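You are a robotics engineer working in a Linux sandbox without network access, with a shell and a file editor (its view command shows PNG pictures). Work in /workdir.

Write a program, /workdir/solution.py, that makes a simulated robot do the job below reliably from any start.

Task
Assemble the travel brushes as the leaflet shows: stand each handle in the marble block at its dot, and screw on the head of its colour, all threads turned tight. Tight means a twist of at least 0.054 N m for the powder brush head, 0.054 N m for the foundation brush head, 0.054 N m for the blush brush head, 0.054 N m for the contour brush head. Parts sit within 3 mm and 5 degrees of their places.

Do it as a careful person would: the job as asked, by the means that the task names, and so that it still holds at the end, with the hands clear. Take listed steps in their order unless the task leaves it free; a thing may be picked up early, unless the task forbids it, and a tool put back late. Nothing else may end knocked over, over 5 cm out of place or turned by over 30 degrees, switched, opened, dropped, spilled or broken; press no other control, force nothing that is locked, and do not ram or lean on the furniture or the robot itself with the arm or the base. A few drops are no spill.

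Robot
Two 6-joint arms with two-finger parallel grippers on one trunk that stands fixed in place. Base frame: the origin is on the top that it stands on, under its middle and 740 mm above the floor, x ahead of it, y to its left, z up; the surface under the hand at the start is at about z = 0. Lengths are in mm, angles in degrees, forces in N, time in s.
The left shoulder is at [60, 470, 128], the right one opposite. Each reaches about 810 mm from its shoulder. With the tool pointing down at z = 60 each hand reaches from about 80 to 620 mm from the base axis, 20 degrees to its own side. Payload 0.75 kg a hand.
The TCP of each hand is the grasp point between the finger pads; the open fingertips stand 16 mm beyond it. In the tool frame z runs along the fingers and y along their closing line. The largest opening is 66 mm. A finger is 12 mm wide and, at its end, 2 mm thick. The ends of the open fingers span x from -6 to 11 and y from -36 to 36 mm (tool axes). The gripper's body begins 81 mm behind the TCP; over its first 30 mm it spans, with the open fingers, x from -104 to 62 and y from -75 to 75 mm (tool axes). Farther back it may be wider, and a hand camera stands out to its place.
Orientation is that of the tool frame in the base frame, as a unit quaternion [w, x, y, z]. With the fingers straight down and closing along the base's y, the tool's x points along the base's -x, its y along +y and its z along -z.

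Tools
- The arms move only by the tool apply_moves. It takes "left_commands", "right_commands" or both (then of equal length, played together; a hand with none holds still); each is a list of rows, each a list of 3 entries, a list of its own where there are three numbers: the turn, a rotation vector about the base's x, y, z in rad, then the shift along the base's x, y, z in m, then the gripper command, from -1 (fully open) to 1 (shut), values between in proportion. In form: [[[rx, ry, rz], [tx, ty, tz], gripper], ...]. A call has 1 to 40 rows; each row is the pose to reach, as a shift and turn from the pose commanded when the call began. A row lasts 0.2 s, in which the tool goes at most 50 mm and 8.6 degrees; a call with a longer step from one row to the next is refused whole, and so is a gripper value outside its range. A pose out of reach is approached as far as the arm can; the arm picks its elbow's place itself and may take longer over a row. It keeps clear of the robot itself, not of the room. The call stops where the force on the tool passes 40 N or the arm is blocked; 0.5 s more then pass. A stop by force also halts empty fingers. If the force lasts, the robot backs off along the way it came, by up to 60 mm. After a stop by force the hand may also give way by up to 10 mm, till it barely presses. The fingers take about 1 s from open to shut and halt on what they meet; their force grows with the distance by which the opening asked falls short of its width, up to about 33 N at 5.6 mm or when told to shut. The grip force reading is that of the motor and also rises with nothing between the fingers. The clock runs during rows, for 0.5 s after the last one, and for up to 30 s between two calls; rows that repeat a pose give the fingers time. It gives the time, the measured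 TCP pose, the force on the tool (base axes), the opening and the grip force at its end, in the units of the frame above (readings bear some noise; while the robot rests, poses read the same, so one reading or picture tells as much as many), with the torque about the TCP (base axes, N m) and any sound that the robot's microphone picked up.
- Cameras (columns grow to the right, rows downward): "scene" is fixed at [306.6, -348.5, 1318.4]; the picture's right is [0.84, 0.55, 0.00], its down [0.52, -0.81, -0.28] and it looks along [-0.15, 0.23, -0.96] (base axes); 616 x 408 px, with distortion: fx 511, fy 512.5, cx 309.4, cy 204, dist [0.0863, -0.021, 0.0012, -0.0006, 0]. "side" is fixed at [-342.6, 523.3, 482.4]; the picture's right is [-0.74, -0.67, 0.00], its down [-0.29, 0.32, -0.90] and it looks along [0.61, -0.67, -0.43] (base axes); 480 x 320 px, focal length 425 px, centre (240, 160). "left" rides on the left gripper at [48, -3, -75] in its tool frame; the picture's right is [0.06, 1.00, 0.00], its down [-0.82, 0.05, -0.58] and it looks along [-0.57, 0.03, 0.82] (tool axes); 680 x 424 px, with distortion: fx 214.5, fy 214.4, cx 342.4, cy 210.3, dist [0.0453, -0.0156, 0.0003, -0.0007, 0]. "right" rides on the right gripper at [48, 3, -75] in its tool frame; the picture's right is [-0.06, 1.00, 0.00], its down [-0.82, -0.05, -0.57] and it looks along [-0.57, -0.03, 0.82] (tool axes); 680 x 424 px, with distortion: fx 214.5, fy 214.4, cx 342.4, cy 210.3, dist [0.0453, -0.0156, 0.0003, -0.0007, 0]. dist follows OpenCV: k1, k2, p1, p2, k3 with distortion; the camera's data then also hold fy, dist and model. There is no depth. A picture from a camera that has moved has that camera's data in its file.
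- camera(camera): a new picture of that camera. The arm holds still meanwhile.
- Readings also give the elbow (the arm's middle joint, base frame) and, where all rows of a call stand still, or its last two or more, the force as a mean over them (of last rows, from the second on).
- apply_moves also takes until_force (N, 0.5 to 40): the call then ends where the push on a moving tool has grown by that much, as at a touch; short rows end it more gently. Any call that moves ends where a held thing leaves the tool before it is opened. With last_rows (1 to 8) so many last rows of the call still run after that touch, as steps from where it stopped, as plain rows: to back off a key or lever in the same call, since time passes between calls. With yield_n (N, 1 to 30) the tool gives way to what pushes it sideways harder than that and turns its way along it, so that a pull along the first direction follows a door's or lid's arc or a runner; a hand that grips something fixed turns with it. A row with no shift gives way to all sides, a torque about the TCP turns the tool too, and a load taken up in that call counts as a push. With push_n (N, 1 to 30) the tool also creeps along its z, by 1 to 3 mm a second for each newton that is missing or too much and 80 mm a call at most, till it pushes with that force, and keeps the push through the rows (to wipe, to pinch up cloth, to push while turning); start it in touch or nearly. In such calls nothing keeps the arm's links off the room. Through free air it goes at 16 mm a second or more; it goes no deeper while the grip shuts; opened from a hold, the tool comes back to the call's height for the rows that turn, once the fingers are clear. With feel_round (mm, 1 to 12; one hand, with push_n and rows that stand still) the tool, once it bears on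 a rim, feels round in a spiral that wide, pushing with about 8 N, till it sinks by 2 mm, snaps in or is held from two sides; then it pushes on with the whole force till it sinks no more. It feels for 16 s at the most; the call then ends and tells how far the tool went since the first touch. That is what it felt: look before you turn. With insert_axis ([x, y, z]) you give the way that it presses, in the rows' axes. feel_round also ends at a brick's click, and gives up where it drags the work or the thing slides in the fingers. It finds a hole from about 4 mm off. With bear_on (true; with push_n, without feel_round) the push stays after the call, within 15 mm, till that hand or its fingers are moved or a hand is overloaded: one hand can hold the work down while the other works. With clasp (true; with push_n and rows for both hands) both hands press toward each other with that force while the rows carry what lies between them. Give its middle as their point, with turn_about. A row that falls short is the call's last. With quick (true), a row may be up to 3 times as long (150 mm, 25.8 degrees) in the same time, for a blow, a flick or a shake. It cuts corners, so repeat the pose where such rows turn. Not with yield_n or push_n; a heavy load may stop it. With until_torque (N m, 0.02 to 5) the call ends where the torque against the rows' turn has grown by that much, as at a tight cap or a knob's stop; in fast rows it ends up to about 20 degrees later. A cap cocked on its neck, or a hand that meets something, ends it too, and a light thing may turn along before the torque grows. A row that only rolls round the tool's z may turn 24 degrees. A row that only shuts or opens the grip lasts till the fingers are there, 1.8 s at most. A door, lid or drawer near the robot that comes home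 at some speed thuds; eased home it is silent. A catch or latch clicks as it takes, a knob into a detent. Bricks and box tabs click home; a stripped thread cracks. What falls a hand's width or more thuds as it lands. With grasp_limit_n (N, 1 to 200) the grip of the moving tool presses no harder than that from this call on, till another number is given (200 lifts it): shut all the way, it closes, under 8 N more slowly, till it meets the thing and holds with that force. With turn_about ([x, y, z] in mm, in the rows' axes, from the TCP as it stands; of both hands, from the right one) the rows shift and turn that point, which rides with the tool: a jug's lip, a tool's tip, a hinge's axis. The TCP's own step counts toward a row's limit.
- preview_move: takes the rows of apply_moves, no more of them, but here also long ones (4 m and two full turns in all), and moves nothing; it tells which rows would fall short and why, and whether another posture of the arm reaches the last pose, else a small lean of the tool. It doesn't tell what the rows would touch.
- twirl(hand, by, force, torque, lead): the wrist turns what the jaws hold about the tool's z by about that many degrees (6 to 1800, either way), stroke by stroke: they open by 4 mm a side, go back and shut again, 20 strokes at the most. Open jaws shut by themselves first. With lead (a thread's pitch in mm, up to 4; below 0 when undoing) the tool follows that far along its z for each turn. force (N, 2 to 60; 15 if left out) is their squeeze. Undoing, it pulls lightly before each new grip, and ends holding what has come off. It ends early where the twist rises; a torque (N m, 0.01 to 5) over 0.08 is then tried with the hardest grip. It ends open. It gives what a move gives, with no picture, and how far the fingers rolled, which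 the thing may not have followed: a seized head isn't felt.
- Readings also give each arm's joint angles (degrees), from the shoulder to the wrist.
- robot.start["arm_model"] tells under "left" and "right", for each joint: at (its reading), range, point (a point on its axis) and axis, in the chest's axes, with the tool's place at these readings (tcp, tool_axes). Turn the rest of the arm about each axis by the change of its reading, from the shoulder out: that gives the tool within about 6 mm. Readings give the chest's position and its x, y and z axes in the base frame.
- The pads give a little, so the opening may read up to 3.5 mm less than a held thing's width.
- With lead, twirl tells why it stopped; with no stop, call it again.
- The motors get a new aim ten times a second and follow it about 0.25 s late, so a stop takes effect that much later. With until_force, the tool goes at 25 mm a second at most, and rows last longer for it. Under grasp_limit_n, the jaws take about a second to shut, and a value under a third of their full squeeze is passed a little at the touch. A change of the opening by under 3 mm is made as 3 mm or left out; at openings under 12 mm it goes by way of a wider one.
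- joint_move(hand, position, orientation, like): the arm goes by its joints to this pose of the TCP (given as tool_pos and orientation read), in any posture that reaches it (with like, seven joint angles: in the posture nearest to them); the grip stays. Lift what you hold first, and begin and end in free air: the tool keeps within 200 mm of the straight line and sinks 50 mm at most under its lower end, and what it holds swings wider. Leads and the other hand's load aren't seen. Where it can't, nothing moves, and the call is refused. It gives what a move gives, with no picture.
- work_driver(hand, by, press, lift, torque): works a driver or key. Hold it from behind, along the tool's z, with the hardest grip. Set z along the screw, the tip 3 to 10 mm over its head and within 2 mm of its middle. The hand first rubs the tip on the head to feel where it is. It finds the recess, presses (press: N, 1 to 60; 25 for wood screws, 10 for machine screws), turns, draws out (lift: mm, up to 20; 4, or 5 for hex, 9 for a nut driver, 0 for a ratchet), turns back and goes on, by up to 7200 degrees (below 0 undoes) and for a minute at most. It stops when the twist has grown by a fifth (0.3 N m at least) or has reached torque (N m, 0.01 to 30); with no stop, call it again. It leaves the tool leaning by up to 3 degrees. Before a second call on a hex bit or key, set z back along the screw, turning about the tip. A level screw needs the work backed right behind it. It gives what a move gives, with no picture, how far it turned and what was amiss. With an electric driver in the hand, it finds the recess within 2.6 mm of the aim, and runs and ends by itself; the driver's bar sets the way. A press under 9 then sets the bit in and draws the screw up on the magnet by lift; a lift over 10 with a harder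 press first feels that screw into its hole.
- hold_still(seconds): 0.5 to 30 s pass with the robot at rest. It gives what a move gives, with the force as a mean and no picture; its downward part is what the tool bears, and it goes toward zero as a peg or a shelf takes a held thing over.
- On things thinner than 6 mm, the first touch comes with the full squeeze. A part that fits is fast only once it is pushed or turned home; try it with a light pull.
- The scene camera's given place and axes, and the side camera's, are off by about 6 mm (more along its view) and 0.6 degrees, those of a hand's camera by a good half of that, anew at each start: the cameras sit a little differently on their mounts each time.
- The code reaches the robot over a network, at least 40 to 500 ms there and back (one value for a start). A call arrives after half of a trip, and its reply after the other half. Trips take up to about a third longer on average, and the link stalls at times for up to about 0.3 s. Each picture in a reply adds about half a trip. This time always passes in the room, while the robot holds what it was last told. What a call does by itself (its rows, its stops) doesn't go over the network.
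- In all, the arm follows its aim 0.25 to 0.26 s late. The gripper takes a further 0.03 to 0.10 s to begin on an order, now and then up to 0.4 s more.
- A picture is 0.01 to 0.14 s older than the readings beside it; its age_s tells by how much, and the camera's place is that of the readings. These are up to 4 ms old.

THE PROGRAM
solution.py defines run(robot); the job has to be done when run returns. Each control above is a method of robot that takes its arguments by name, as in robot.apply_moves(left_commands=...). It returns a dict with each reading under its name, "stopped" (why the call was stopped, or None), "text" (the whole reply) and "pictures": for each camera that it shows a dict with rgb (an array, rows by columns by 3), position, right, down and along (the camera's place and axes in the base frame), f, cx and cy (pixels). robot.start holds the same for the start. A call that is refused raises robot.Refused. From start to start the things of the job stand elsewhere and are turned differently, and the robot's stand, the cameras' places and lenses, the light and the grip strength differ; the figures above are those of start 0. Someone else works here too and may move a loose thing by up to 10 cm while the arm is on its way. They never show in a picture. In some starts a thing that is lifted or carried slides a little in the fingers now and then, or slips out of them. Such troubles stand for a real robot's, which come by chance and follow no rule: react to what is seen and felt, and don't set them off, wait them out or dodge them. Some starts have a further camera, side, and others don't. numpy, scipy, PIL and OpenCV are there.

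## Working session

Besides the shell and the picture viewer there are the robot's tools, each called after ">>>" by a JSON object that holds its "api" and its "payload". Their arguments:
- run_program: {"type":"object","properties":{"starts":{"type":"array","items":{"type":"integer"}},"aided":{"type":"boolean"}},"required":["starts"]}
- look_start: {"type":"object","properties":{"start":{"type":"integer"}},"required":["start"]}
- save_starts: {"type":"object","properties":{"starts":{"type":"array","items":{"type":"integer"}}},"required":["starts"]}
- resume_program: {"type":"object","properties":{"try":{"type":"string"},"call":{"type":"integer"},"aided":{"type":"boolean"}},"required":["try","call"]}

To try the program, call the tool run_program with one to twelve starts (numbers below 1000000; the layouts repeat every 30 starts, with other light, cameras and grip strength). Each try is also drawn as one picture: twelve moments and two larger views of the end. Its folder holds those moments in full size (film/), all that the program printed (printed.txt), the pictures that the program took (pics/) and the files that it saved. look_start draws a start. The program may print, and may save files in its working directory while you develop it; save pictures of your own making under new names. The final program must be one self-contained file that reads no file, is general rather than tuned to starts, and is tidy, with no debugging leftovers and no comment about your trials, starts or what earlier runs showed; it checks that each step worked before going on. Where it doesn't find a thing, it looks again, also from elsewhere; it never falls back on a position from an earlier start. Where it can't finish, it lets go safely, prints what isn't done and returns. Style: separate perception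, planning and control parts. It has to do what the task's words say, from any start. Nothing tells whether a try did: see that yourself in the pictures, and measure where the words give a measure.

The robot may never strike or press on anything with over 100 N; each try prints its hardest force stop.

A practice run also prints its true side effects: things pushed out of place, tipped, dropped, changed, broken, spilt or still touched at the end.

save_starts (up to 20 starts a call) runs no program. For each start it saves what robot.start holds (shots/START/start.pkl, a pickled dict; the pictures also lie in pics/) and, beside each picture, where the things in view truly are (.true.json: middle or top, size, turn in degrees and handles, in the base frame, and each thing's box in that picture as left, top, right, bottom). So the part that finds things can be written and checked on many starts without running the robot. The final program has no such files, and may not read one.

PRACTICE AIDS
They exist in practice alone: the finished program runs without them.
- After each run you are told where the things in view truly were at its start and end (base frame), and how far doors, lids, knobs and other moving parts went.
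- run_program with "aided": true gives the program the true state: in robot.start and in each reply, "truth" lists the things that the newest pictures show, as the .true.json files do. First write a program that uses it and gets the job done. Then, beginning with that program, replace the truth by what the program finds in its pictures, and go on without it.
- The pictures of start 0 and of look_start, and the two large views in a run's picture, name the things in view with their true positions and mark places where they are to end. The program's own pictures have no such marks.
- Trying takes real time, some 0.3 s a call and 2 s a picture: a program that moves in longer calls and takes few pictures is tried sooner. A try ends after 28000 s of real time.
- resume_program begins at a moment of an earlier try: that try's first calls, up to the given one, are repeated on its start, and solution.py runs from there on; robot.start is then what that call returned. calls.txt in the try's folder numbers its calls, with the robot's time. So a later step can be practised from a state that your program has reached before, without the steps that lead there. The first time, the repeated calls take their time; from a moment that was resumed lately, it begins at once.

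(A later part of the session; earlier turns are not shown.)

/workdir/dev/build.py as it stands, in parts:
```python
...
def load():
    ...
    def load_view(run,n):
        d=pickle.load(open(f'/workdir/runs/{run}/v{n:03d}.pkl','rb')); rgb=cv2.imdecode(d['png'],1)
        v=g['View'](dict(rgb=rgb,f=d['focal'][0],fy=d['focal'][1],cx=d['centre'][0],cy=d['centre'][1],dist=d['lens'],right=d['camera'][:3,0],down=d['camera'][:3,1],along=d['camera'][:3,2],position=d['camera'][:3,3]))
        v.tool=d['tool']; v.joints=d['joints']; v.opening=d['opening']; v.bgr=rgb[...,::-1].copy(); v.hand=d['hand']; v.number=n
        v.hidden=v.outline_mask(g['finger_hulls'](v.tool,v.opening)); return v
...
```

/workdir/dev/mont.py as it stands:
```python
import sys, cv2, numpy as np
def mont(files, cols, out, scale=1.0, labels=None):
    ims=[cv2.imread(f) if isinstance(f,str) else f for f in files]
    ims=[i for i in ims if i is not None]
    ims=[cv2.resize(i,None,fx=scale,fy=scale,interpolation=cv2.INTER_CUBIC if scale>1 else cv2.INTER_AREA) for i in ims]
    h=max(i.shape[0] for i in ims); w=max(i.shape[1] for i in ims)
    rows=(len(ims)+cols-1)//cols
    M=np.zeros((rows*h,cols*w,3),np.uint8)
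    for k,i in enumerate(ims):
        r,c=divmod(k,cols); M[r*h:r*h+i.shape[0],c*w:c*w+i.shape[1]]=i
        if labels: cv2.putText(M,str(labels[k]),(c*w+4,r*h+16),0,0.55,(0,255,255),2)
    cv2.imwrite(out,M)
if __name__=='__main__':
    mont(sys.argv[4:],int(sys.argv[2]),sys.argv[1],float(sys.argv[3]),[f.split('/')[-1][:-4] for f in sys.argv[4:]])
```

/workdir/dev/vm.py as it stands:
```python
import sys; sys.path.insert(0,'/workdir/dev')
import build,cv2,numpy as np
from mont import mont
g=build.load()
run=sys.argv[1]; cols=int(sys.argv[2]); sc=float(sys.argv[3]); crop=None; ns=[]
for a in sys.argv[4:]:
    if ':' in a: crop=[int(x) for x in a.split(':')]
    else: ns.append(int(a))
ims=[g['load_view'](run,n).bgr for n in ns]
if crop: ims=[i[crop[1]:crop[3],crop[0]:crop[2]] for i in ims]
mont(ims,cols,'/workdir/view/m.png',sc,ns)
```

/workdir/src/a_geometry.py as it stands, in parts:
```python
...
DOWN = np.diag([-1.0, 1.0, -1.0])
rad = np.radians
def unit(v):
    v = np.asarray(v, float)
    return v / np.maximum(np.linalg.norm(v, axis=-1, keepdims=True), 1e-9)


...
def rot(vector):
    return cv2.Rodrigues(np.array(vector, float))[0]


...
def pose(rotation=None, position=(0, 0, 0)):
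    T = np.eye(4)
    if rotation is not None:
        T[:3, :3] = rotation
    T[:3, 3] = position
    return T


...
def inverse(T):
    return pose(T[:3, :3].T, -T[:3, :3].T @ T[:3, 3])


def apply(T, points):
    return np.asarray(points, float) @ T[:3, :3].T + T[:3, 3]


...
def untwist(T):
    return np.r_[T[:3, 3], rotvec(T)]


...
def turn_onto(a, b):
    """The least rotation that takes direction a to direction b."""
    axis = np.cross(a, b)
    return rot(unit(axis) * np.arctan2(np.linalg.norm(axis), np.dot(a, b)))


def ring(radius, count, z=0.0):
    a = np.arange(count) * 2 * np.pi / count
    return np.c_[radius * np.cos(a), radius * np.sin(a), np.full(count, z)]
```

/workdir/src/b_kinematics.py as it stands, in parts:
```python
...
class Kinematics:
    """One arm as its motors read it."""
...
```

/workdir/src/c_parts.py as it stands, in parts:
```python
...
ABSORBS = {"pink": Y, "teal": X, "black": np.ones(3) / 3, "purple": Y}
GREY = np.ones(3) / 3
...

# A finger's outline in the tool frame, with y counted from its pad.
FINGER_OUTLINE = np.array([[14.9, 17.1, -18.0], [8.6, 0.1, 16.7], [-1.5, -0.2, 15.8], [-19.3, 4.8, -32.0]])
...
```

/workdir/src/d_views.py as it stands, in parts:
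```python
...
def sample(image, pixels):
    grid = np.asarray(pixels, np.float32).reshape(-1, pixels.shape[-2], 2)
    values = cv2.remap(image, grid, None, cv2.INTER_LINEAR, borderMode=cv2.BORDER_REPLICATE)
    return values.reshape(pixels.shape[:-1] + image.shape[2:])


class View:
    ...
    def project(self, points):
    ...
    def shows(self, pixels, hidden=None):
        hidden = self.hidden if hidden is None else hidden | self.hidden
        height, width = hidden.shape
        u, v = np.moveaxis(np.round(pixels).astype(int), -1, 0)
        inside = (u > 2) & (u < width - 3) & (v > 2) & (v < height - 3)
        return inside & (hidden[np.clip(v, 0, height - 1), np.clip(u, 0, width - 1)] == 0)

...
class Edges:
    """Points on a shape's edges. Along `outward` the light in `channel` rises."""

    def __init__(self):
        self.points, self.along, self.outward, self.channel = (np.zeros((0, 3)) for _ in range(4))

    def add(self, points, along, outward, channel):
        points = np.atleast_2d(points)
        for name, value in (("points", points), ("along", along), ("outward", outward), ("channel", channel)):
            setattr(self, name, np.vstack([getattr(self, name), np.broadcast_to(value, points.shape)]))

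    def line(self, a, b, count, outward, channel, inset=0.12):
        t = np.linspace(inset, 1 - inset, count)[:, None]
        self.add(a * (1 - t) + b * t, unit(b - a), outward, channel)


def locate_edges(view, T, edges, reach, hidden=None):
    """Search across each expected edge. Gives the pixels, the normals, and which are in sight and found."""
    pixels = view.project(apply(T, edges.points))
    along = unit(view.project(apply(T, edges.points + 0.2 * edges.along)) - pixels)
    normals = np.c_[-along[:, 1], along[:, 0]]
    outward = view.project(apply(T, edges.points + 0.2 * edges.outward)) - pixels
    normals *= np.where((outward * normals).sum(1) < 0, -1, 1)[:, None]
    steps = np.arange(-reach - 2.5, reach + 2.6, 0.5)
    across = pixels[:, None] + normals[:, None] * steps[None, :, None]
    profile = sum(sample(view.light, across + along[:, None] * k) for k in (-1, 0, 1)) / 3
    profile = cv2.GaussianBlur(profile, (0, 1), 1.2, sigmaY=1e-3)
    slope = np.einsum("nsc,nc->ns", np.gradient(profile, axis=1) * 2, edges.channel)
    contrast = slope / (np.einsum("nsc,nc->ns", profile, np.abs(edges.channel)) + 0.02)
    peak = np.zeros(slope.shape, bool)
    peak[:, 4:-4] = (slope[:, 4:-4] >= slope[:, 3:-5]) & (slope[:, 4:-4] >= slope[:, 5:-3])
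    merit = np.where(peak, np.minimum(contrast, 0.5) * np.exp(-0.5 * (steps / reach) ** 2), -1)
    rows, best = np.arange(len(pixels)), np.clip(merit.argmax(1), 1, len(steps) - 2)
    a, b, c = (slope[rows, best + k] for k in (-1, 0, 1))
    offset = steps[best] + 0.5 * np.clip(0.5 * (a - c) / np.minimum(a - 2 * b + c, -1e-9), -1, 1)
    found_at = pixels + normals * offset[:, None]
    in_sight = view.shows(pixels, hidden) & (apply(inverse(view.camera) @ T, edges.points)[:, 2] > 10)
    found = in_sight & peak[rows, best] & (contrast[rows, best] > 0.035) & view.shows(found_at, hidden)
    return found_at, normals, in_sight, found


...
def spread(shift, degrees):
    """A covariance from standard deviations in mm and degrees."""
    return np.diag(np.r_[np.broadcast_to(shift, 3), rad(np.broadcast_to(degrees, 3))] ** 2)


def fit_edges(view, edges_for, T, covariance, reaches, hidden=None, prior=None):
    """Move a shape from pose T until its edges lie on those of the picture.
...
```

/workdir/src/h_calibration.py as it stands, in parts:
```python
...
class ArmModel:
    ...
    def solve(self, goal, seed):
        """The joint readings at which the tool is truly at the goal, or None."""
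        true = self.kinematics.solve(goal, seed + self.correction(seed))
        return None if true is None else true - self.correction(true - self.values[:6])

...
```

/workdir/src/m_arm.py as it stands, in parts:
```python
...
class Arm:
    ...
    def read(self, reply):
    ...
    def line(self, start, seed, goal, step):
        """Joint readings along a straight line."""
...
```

View /workdir/view/m.png

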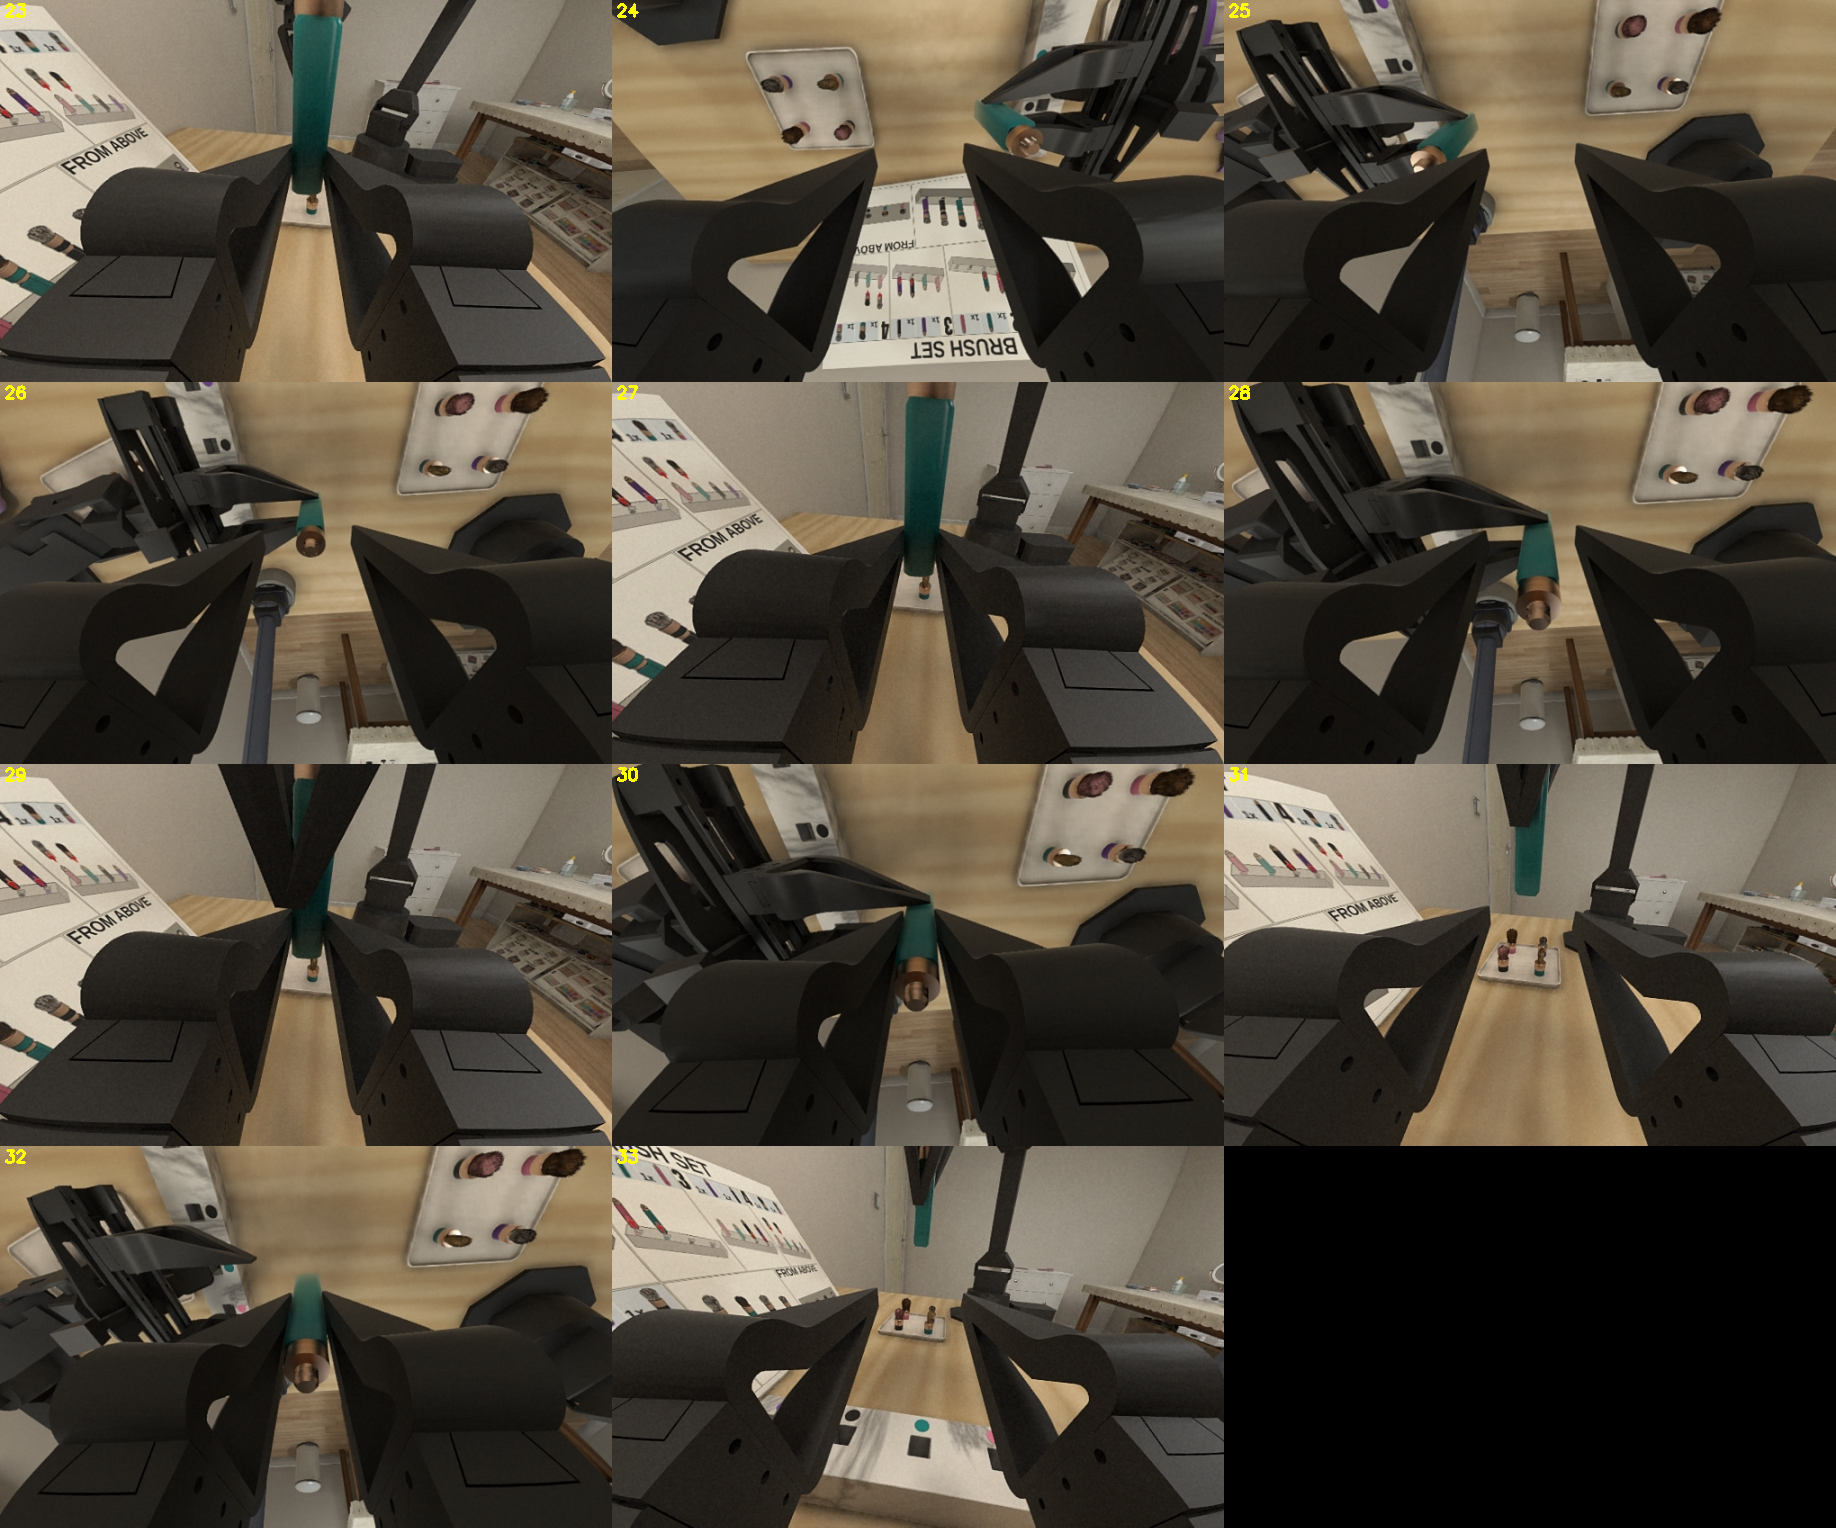

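```bash
cd /workdir && cat > /tmp/z.py <<'E'
import sys; sys.path.insert(0,'/workdir/dev')
import build,cv2,numpy as np
from mont import mont
g=build.load(); lv=lambda n:g['load_view']('008_start0',n).bgr
def c(n,x,y,w,h,s): return cv2.resize(lv(n)[y:y+h,x:x+w],None,fx=s,fy=s,interpolation=cv2.INTER_CUBIC)
mont([c(18,320,10,200,140,3),c(19,540,0,140,100,4.2),c(28,280,140,130,140,3),c(32,290,130,110,160,2.7),c(14,190,110,190,100,3.2),c(16,40,0,360,100,1.7)],3,'view/m.png')
E
python3 /tmp/z.py
```

```text
(no output)
```

View /workdir/view/m.png

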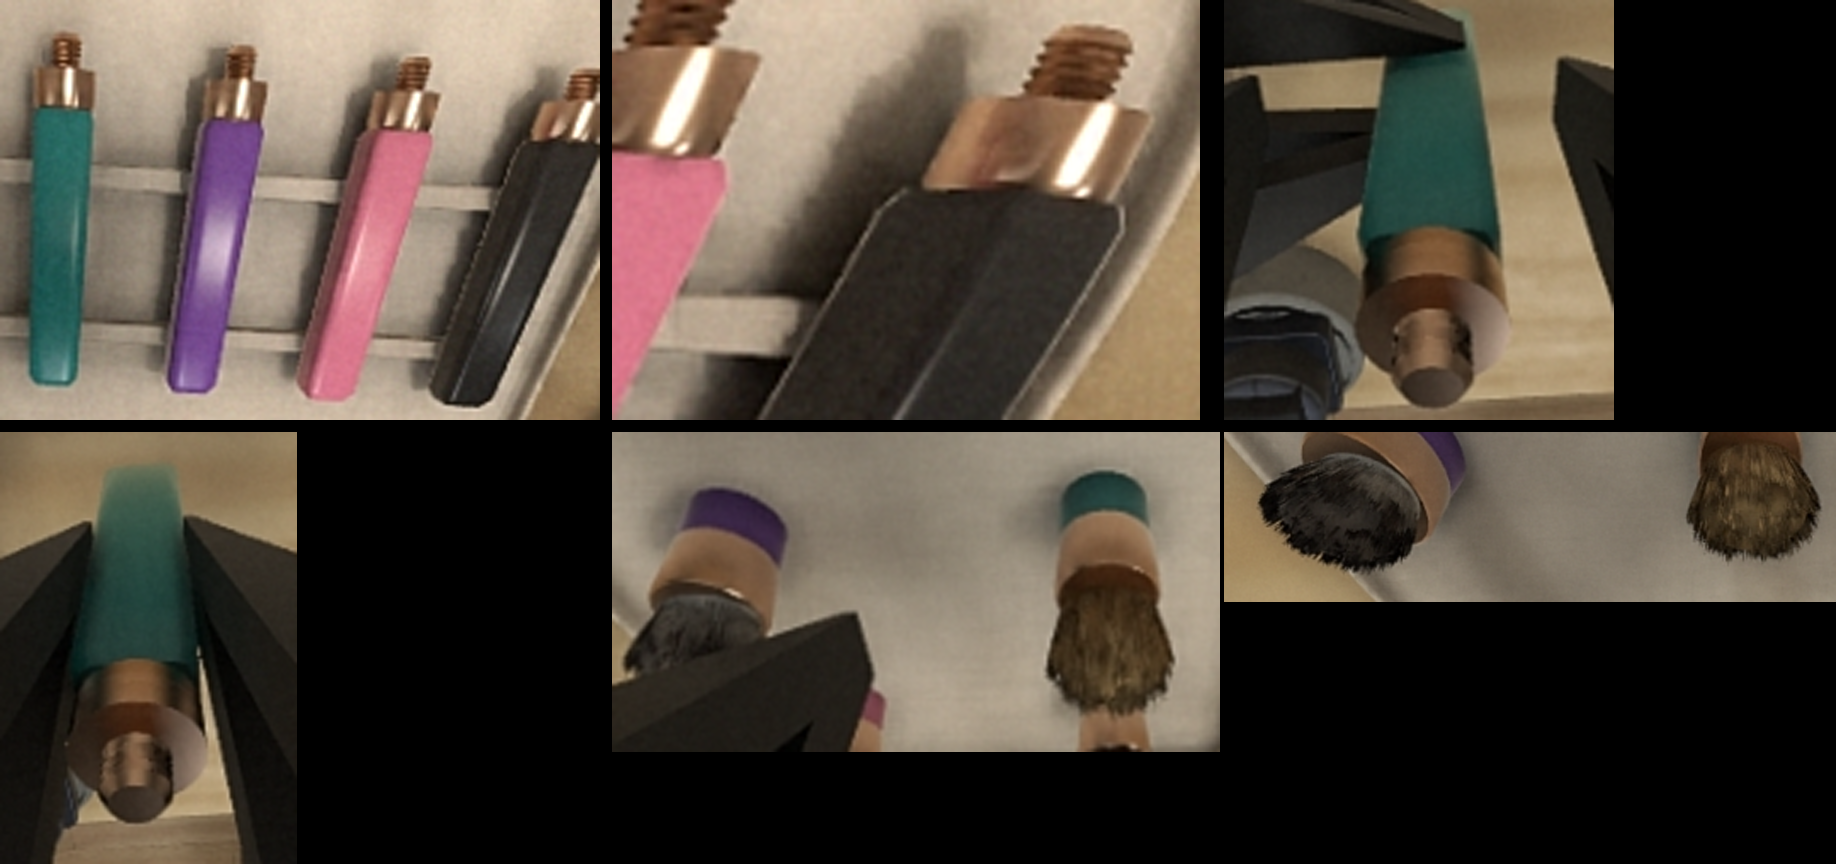

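```bash
cd /workdir && cat > /tmp/z.py <<'E'
import sys; sys.path.insert(0,'/workdir/dev')
import build,cv2,numpy as np,json
from mont import mont
g=build.load(); globals().update(g)
# orthographic rectification of the handles in the plane of their axes
v=load_view('008_start0',18)
T={t['name']:t for t in json.load(open('shots/0/pics/000_scene.true.json'))['things']}
ims=[]
for n,col in ((18,'teal'),(18,'purple'),(19,'teal')):
    v=load_view('008_start0',n)
    c=np.array(T[col+' brush handle']['centre']); h=rot(Z*rad(15))@X; s=np.cross(Z,h)
    for dz in (0,8):
        a=np.arange(-55,60,.1); b=np.arange(-16,16,.1)
        P=c+a[None,:,None]*h+b[:,None,None]*s+Z*dz
        im=sample(v.bgr,v.project(P)).copy()
        for k in range(-50,60,5): cv2.line(im,(int((k+55)*10),0),(int((k+55)*10),20 if k%10 else 40),(0,0,255),1)
        for k in range(-15,16,5): cv2.line(im,(0,int((k+16)*10)),(30,int((k+16)*10)),(0,0,255),1)
        ims.append(im)
mont(ims[:4],1,'view/m.png')
E
python3 /tmp/z.py
```

```text
(no output)
```

View /workdir/view/m.png

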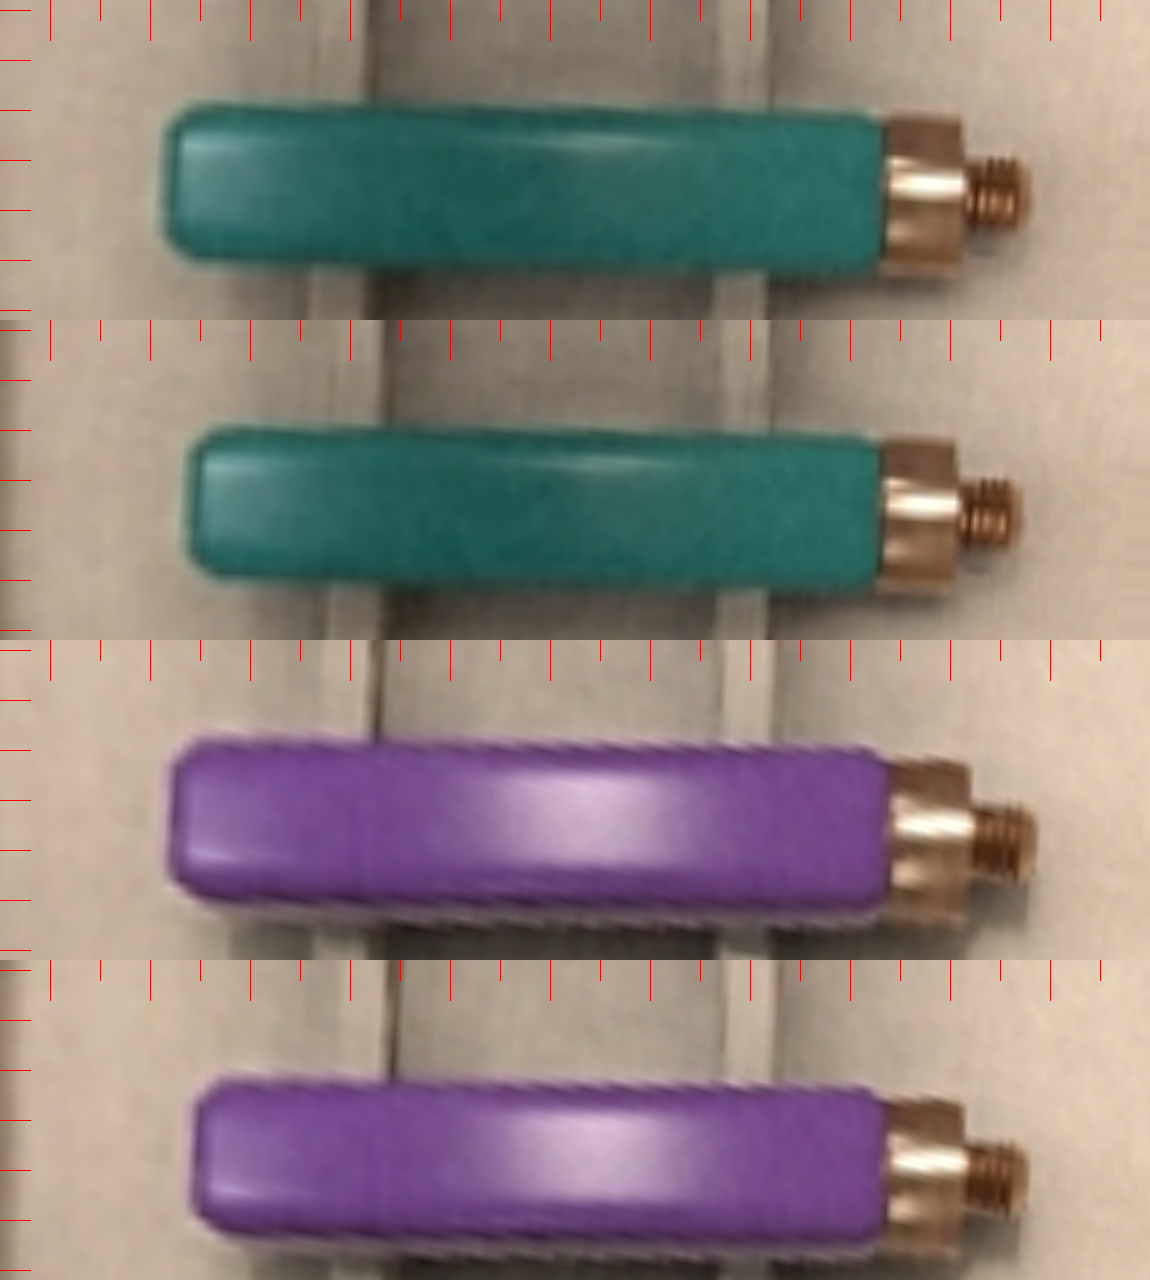

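```bash
cd /workdir
cat > /tmp/z.py <<'E'
import sys; sys.path.insert(0,'/workdir/dev')
import build,cv2,numpy as np,json,pickle
from mont import mont
g=build.load(); globals().update(g)
mont([f'shots/{i}/pics/000_{c}.png' for i,c in ((1,'side'),(1,'left'),(13,'side'),(0,'side'),(5,'side'),(28,'side'))],3,'view/m.png',.9)
def m(q): return 470+(-np.sin(q[1])*310+15*np.cos(q[1]))*np.sin(q[0])+45*abs(np.cos(q[0]))
for s in range(30):
    d=pickle.load(open(f'shots/{s}/start.pkl','rb')); K=Kinematics(d['arm_model']['left'],np.array(d['chest position']))
    T={t['name']:t for t in json.load(open(f'shots/{s}/pics/000_scene.true.json'))['things']}
    H=T.get('teal brush handle'); c=np.array(H['centre']); yaw=H['yaw']+90; h=rot(Z*rad(yaw))@X
    out=[]
    for t in (0,10,20):
        for z in (10,50,100):
            G=pose(rot(Z*rad(yaw+180))@rot(-Y*rad(t))@DOWN,c-h*24+Z*z)
            q=K.solve(G,rad([50,-10,120,0,70,-120])); out.append(int(m(q)))
        out.append('|')
    print(s,c[:2],yaw,*out,np.degrees(q).round())
E
python3 /tmp/z.py
```

```text
0 [186. 268.] 15.0 545 573 597 | 537 563 585 | 522 547 568 | [  49.  -15.  129.   18.   75. -123.]
1 [260. 282.] 10.0 526 548 567 | 513 532 550 | 499 516 532 | [  37.   -5.  120.   15.   80. -138.]
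2 [228. 275.] 19.0 533 558 579 | 524 546 566 | 511 531 549 | [  41.  -10.  125.   18.   76. -126.]
3 [206. 372.] 6.0 593 614 628 | 564 582 596 | 541 556 570 | [  26.  -23.  137.   11.   83. -151.]
4 [183. 263.] 11.0 544 572 596 | 534 560 583 | 519 543 565 | [  50.  -14.  129.   18.   76. -125.]
5 [262. 335.] 2.0 548 567 583 | 530 546 560 | 513 528 541 | [  28.  -10.  125.   10.   82. -152.]
6 [234. 375.] -17.0 569 586 598 | 548 563 576 | 529 543 557 | [  27.  -17.  132.    3.   85. -171.]
7 [203. 275.] 4.0 548 575 597 | 533 557 578 | 514 537 557 | [  46.  -12.  127.   15.   79. -135.]
8 [268. 327.] 8.0 542 561 577 | 525 542 556 | 510 525 538 | [  29.   -8.  123.   12.   81. -147.]
9 [211. 273.] 4.0 543 569 592 | 528 552 573 | 510 532 552 | [  45.  -11.  126.   15.   79. -136.]
10 [295. 273.] -5.0 511 529 547 | 495 512 527 | 480 495 509 | [  36.    2.  112.   10.   84. -152.]
11 [201. 279.] -4.0 554 581 603 | 535 560 581 | 514 537 557 | [  46.  -12.  127.   13.   80. -142.]
12 [249. 329.] 7.0 553 573 591 | 534 552 568 | 517 533 547 | [  30.  -12.  127.   12.   81. -146.]
13 [305. 372.] -4.0 532 545 555 | 519 530 539 | 508 517 526 | [  19.   -5.  120.    5.   85. -166.]
14 [179. 265.] 2.0 550 578 602 | 536 562 585 | 517 542 565 | [  51.  -13.  128.   16.   78. -132.]
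15 [250. 280.] 6.0 531 553 573 | 516 536 554 | 501 518 535 | [  38.   -6.  121.   14.   80. -140.]
16 [255. 273.] -1.0 526 548 568 | 510 530 548 | 493 511 528 | [  40.   -4.  119.   12.   81. -145.]
17 [291. 367.] -8.0 538 552 563 | 523 535 546 | 510 520 530 | [  22.   -7.  122.    5.   85. -168.]
18 [234. 330.] 2.0 562 585 603 | 541 561 577 | 522 539 555 | [  32.  -14.  129.   11.   82. -149.]
19 [281. 261.] -18.0 512 532 551 | 494 511 528 | 475 491 507 | [  40.    2.  112.    7.   85. -160.]
20 [243. 260.] -31.0 529 552 572 | 505 526 546 | 482 501 520 | [  46.   -2.  117.    5.   85. -166.]
21 [217. 284.] -1.0 549 575 596 | 531 554 574 | 512 532 552 | [  43.  -11.  126.   13.   80. -142.]
22 [203. 262.] 9.0 537 563 586 | 525 550 571 | 510 532 553 | [  47.  -11.  126.   17.   77. -130.]
23 [228. 277.] -1.0 540 565 586 | 523 545 564 | 504 524 543 | [  42.   -8.  123.   13.   81. -143.]
24 [218. 281.] -1.0 547 572 594 | 529 552 572 | 510 531 550 | [  43.  -10.  125.   13.   80. -142.]
25 [238. 277.] -7.0 537 561 581 | 518 539 558 | 499 518 536 | [  42.   -6.  121.   11.   82. -148.]
26 [248. 280.] -1.0 533 555 575 | 516 536 554 | 499 517 534 | [  39.   -6.  121.   12.   81. -145.]
27 [229. 273.] 5.0 536 560 581 | 521 543 562 | 504 524 543 | [  42.   -8.  123.   15.   79. -137.]
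28 [232. 384.] 2.0 571 588 600 | 548 562 574 | 530 542 553 | [  21.  -19.  133.    8.   84. -159.]
29 [233. 273.] -8.0 537 561 582 | 518 540 559 | 498 518 537 | [  43.   -7.  121.   11.   82. -148.]
```

View /workdir/view/m.png

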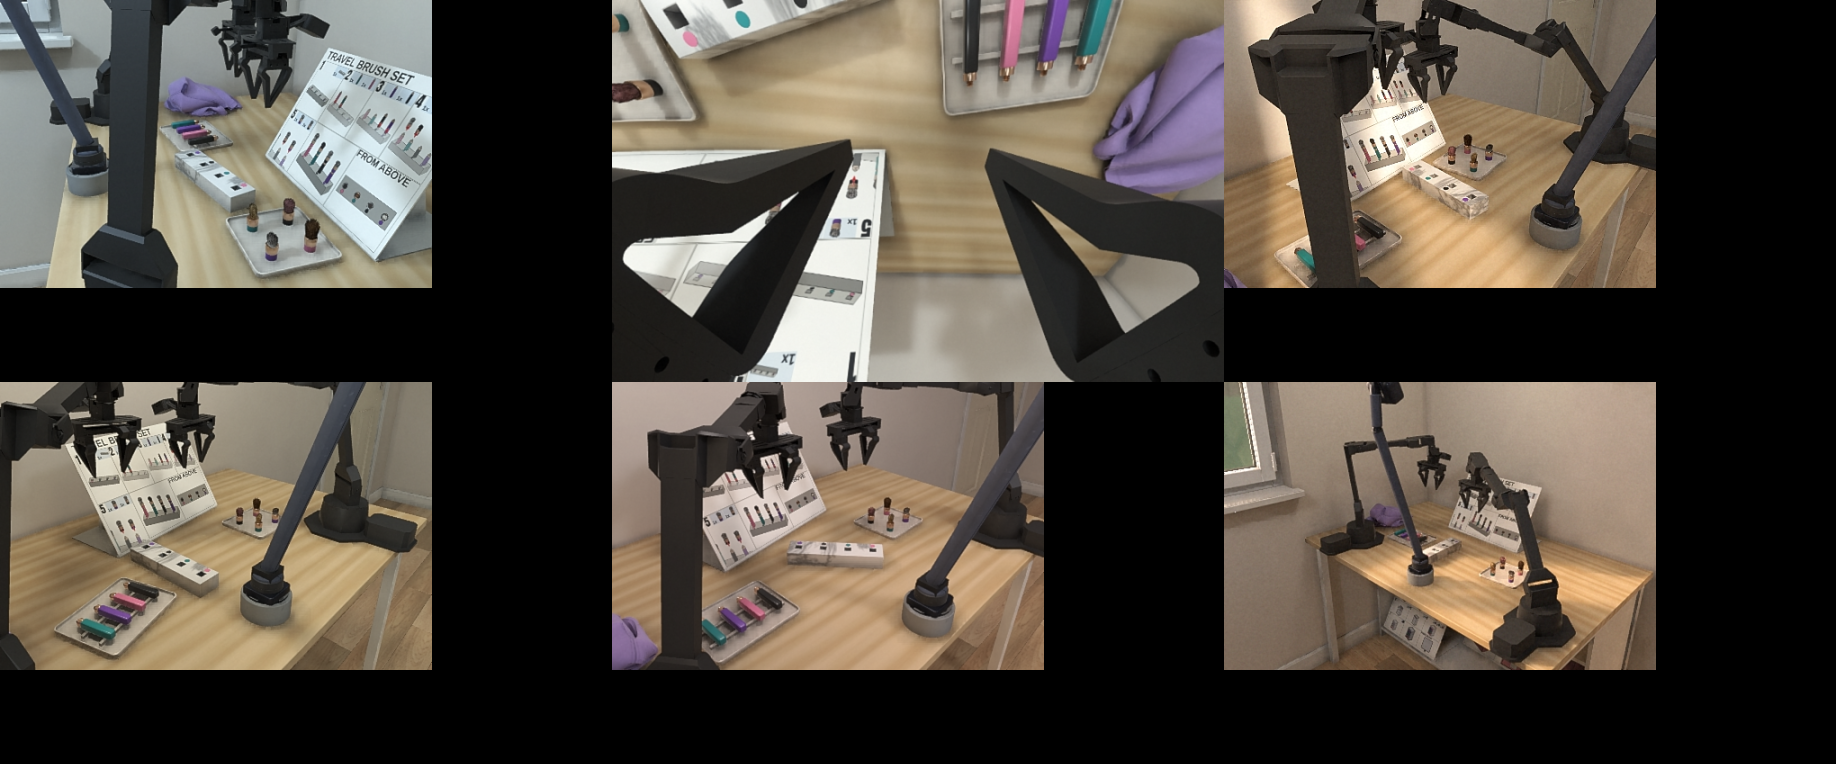

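```bash
cd /workdir
python3 - <<'E'
import re
s=open('/workdir/src/c_parts.py').read()
s=s.replace('''# A finger's outline''','''# A part's frame lies in the middle of its foot, z along its axis.
HANDLE_HALF = 8.0
HANDLE_BODY = 70.0
COLLAR_TOP = 78.0
HANDLE_LENGTH = 85.0
HEAD_RADIUS = 11.0
BAND_TOP = 12.0
FERRULE_TOP = 26.0
HEAD_LENGTH = {"pink": 57.0, "teal": 52.0, "black": 50.0, "purple": 45.0}

# A finger's outline''')
s+='''

def rounded_square(half, radius, z):
    corners = ring(radius, 16, z) @ rot(Z * np.pi / 16)
    return corners + np.sign(corners) * [half - radius, half - radius, 0]


def cylinder(radius, bottom, top):
    return np.vstack([ring(radius, 32, bottom), ring(radius, 32, top)])


BODY = np.vstack([rounded_square(6.0, 1.0, 0.0), rounded_square(8.0, 2.5, 2.5),
                  rounded_square(8.0, 2.5, 68.5), rounded_square(7.0, 2.0, HANDLE_BODY)])
COLLAR = cylinder(7.8, HANDLE_BODY, COLLAR_TOP)
STUD = np.vstack([cylinder(3.9, COLLAR_TOP, HANDLE_LENGTH - 1), ring(2.9, 32, HANDLE_LENGTH)])
BAND = cylinder(HEAD_RADIUS, 0.0, BAND_TOP)
FERRULE = cylinder(HEAD_RADIUS, BAND_TOP, FERRULE_TOP)
BRISTLES = {colour: np.vstack([ring(9.5, 16, FERRULE_TOP), ring(13.0, 16, length - 12), ring(8.0, 16, length)])
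            for colour, length in HEAD_LENGTH.items()}
'''
open('/workdir/src/c_parts.py','w').write(s)
s=open('/workdir/src/d_views.py').read()
s=s.replace('''"""Points on a shape's edges. Along `outward` the light in `channel` rises."""''','''"""Points on a shape's edges. Along `outward` the light in `channel` rises; with no channel, it changes."""''')
s=s.replace('''    slope = np.einsum("nsc,nc->ns", np.gradient(profile, axis=1) * 2, edges.channel)
    contrast = slope / (np.einsum("nsc,nc->ns", profile, np.abs(edges.channel)) + 0.02)
''','''    gradient = np.gradient(profile, axis=1) * 2
    signed = edges.channel.any(1)[:, None]
    slope = np.where(signed, np.einsum("nsc,nc->ns", gradient, edges.channel), np.abs(gradient).mean(-1))
    contrast = slope / (np.einsum("nsc,nc->ns", profile, np.where(signed, np.abs(edges.channel), GREY)) + 0.02)
''')
open('/workdir/src/d_views.py','w').write(s)
E
cat > src/f_parts.py <<'E'
# ======================================================================================
# Perception: handles and heads
# ======================================================================================

ANY_CHANGE = np.zeros(3)


class Outline:
    """The outline of a convex body from an eye, as evenly spaced points."""

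    def __init__(self, body, eye, spacing):
        self.eye = eye
        self.frame = turn_onto(unit(body.mean(0) - eye), Z)
        self.distance = np.linalg.norm(body.mean(0) - eye)
        corners = body[cv2.convexHull(self.flatten(body), returnPoints=False).ravel()]
        self.polygon = self.flatten(corners)
        sides = np.roll(corners, -1, 0) - corners
        lengths = np.linalg.norm(np.roll(self.polygon, -1, 0) - self.polygon, axis=1)
        starts = np.cumsum(lengths) - lengths
        marks = np.arange(spacing / 2, lengths.sum(), spacing)
        side = np.searchsorted(starts, marks) - 1
        self.points = corners[side] + sides[side] * ((marks - starts[side]) / lengths[side])[:, None]
        self.along = unit(sides[side])
        self.outward = unit(np.cross(self.along, self.points - eye))

    def flatten(self, points):
        local = (points - self.eye) @ self.frame.T
        return (self.distance * local[:, :2] / np.maximum(local[:, 2:], 1.0)).astype(np.float32)

    def depth_inside(self, points):
        """How many mm within the outline these points appear."""
        flat, sides = self.flatten(points), unit(np.roll(self.polygon, -1, 0) - self.polygon)
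        offsets = flat[:, None] - self.polygon
        return (sides[:, 0] * offsets[..., 1] - sides[:, 1] * offsets[..., 0]).min(1)

    def add_to(self, edges, chosen, channel, sign=1):
        edges.add(self.points[chosen], self.along[chosen], sign * self.outward[chosen], channel)


def stack_edges(edges, lower, upper, joint, lower_channel, upper_channel, rest=()):
    """The outline of one body on another, and the border between them at the height `joint`."""
    def clear(outline, others):
        return np.all([other.depth_inside(outline.points) < -0.3 for other in others] or [True], axis=0)

    lower.add_to(edges, clear(lower, [upper, *rest]), lower_channel)
    upper.add_to(edges, clear(upper, [lower, *rest]), upper_channel)
    front, back, sign = (upper, lower, -1) if upper.eye[2] > joint else (lower, upper, 1)
    border = (back.depth_inside(front.points) > 0.3) & (np.abs(front.points[:, 2] - joint) < 0.5)
    front.add_to(edges, border & clear(front, rest), ANY_CHANGE, sign)


def handle_edges(colour, eye):
    body, collar, stud = Outline(BODY, eye, 2.0), Outline(COLLAR, eye, 1.5), Outline(STUD, eye, 1.5)
    edges = Edges()
    stack_edges(edges, body, collar, HANDLE_BODY, ABSORBS[colour], ANY_CHANGE, [stud])
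    stud.add_to(edges, stud.points[:, 2] > COLLAR_TOP + 0.5, ANY_CHANGE)
    return edges


def head_edges(colour, eye):
    band, ferrule = Outline(BAND, eye, 1.5), Outline(FERRULE, eye, 1.5)
    edges = Edges()
    stack_edges(edges, band, ferrule, BAND_TOP, ABSORBS[colour], ANY_CHANGE, [Outline(BRISTLES[colour], eye, 9.0)])
    return edges
E
cat > dev/tools.py <<'E'
import sys; sys.path.insert(0,'/workdir/dev')
import build,cv2,numpy as np,json,pickle,glob
from mont import mont
g=build.load(); globals().update(g)
def truth(s): return {t['name']:t for f in glob.glob(f'/workdir/shots/{s%30}/pics/*.true.json') for t in json.load(open(f))['things']}
HEADN=dict(pink='powder',teal='foundation',black='blush',purple='contour')
def overlay(v,T,edges,size=420,reach=2,hidden=None,pad=12):
    px=v.project(apply(T,edges.points)); f,n,ins,fd=locate_edges(v,T,edges,reach,hidden)
    ok=v.shows(px,None) | True
    lo=np.maximum(px.min(0)-pad,0); hi=np.minimum(px.max(0)+pad,[680,424]); c=(lo+hi)/2; s=size/max(hi-lo)
    M=np.array([[s,0,size/2-s*c[0]],[0,s,size/2-s*c[1]]])
    im=cv2.warpAffine(v.bgr,M,(size,size),flags=cv2.INTER_CUBIC)
    P=lambda p:tuple(np.round((M@np.r_[p,1])*4).astype(int))
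    for p,q,a,b in zip(px,f,ins,fd):
        if a: cv2.circle(im,P(p),5,(0,255,0) if b and np.linalg.norm(p-q)<.7 else (0,0,255),-1,cv2.LINE_AA,2)
        if b and np.linalg.norm(p-q)>=.7: cv2.line(im,P(p),P(q),(0,255,255),1,cv2.LINE_AA,2)
    return im
def eye_of(v,T): return apply(inverse(T),v.camera[:3,3])
def lying(c,yaw):
    h=rot(Z*rad(yaw))@X; return pose(np.c_[Z,np.cross(h,Z),h],np.array(c)-h*42.5)
E
cat > /tmp/z.py <<'E'
import sys; sys.path.insert(0,'/workdir/dev')
from tools import *
T=truth(0); ims=[]
def go(n,P,fn,cov,re=(8,5,3,2,2)):
    v=load_view('008_start0',n); f=fit_edges(v,fn,P,cov,re); print(n,f.matched,f.in_sight,untwist(inverse(P)@f.pose)*[1,1,1,57,57,57],np.sqrt(np.diag(f.covariance))*[1,1,1,57,57,57])
    ims.append(overlay(v,f.pose,fn(eye_of(v,f.pose)))); return f
for n,c in((18,'teal'),(19,'pink'),(19,'black')):
    go(n,lying(T[c+' brush handle']['centre'],15)@pose(None,[0,0,5]),lambda e:handle_edges(c,e),spread(4,[2,.5,.5]))
for n in (26,28,32):
    go(n,pose(None,[241.5,-88.8,178]),lambda e:handle_edges('teal',e),spread(4,[1,1,1]),(16,12,8,5,3,2,2))
for n,c in((14,'teal'),(15,'purple'),(16,'black'),(17,'pink'),(13,'pink'),(13,'teal')):
    p=np.array(T[HEADN[c]+' brush head']['centre']); p[2]=4
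    go(n,pose(None,p+[4,-2,0]),lambda e:head_edges(c,e),spread([5,5,2],[.3,.3,.01]),(12,8,5,3,2,2))
mont(ims,4,'view/m.png')
E
python3 /tmp/z.py
```

```text
18 91 114 [-0.02 -2.35  0.32  0.84 -0.02  0.04] [0.69 0.16 0.11 0.16 0.48 0.48]
19 59 106 [-1.52 -1.3   1.68  1.27 -0.14 -0.23] [0.48 0.37 0.1  0.35 0.43 0.49]
19 70 117 [-2.65 -0.4   1.84  0.49  0.04  0.04] [0.32 0.37 0.1  0.45 0.39 0.49]
26 51 76 [ 0.4  -1.66 -2.03 -1.22  0.62 -0.11] [0.31 0.26 0.65 0.21 0.28 0.89]
28 56 85 [-0.4  -2.59 -2.12 -1.46  1.12  0.12] [0.35 0.17 0.22 0.14 0.32 0.83]
32 35 46 [ 1.68 -0.33 -0.39 -0.72  0.22  0.2 ] [0.18 0.22 0.28 0.17 0.21 0.91]
14 43 58 [ 5.85  5.28 -5.27 -0.01 -0.05 -0.  ] [0.88 0.14 1.07 0.28 0.29 0.01]
15 39 54 [ 7.09  5.2  -4.08 -0.04 -0.06 -0.  ] [0.98 0.15 1.18 0.29 0.29 0.01]
16 42 58 [ 6.24  6.16 -4.3  -0.02 -0.07  0.  ] [0.91 0.14 1.12 0.28 0.29 0.01]
17 37 58 [ 8.59  5.64 -4.34 -0.04 -0.06  0.  ] [0.98 0.15 1.16 0.28 0.29 0.01]
13 39 55 [ 7.15  6.97 -0.91 -0.04 -0.03  0.  ] [1.16 0.36 1.82 0.29 0.3  0.01]
13 33 44 [ 5.96  7.26 -0.52  0.05 -0.04 -0.  ] [0.61 0.37 1.9  0.29 0.29 0.01]
```

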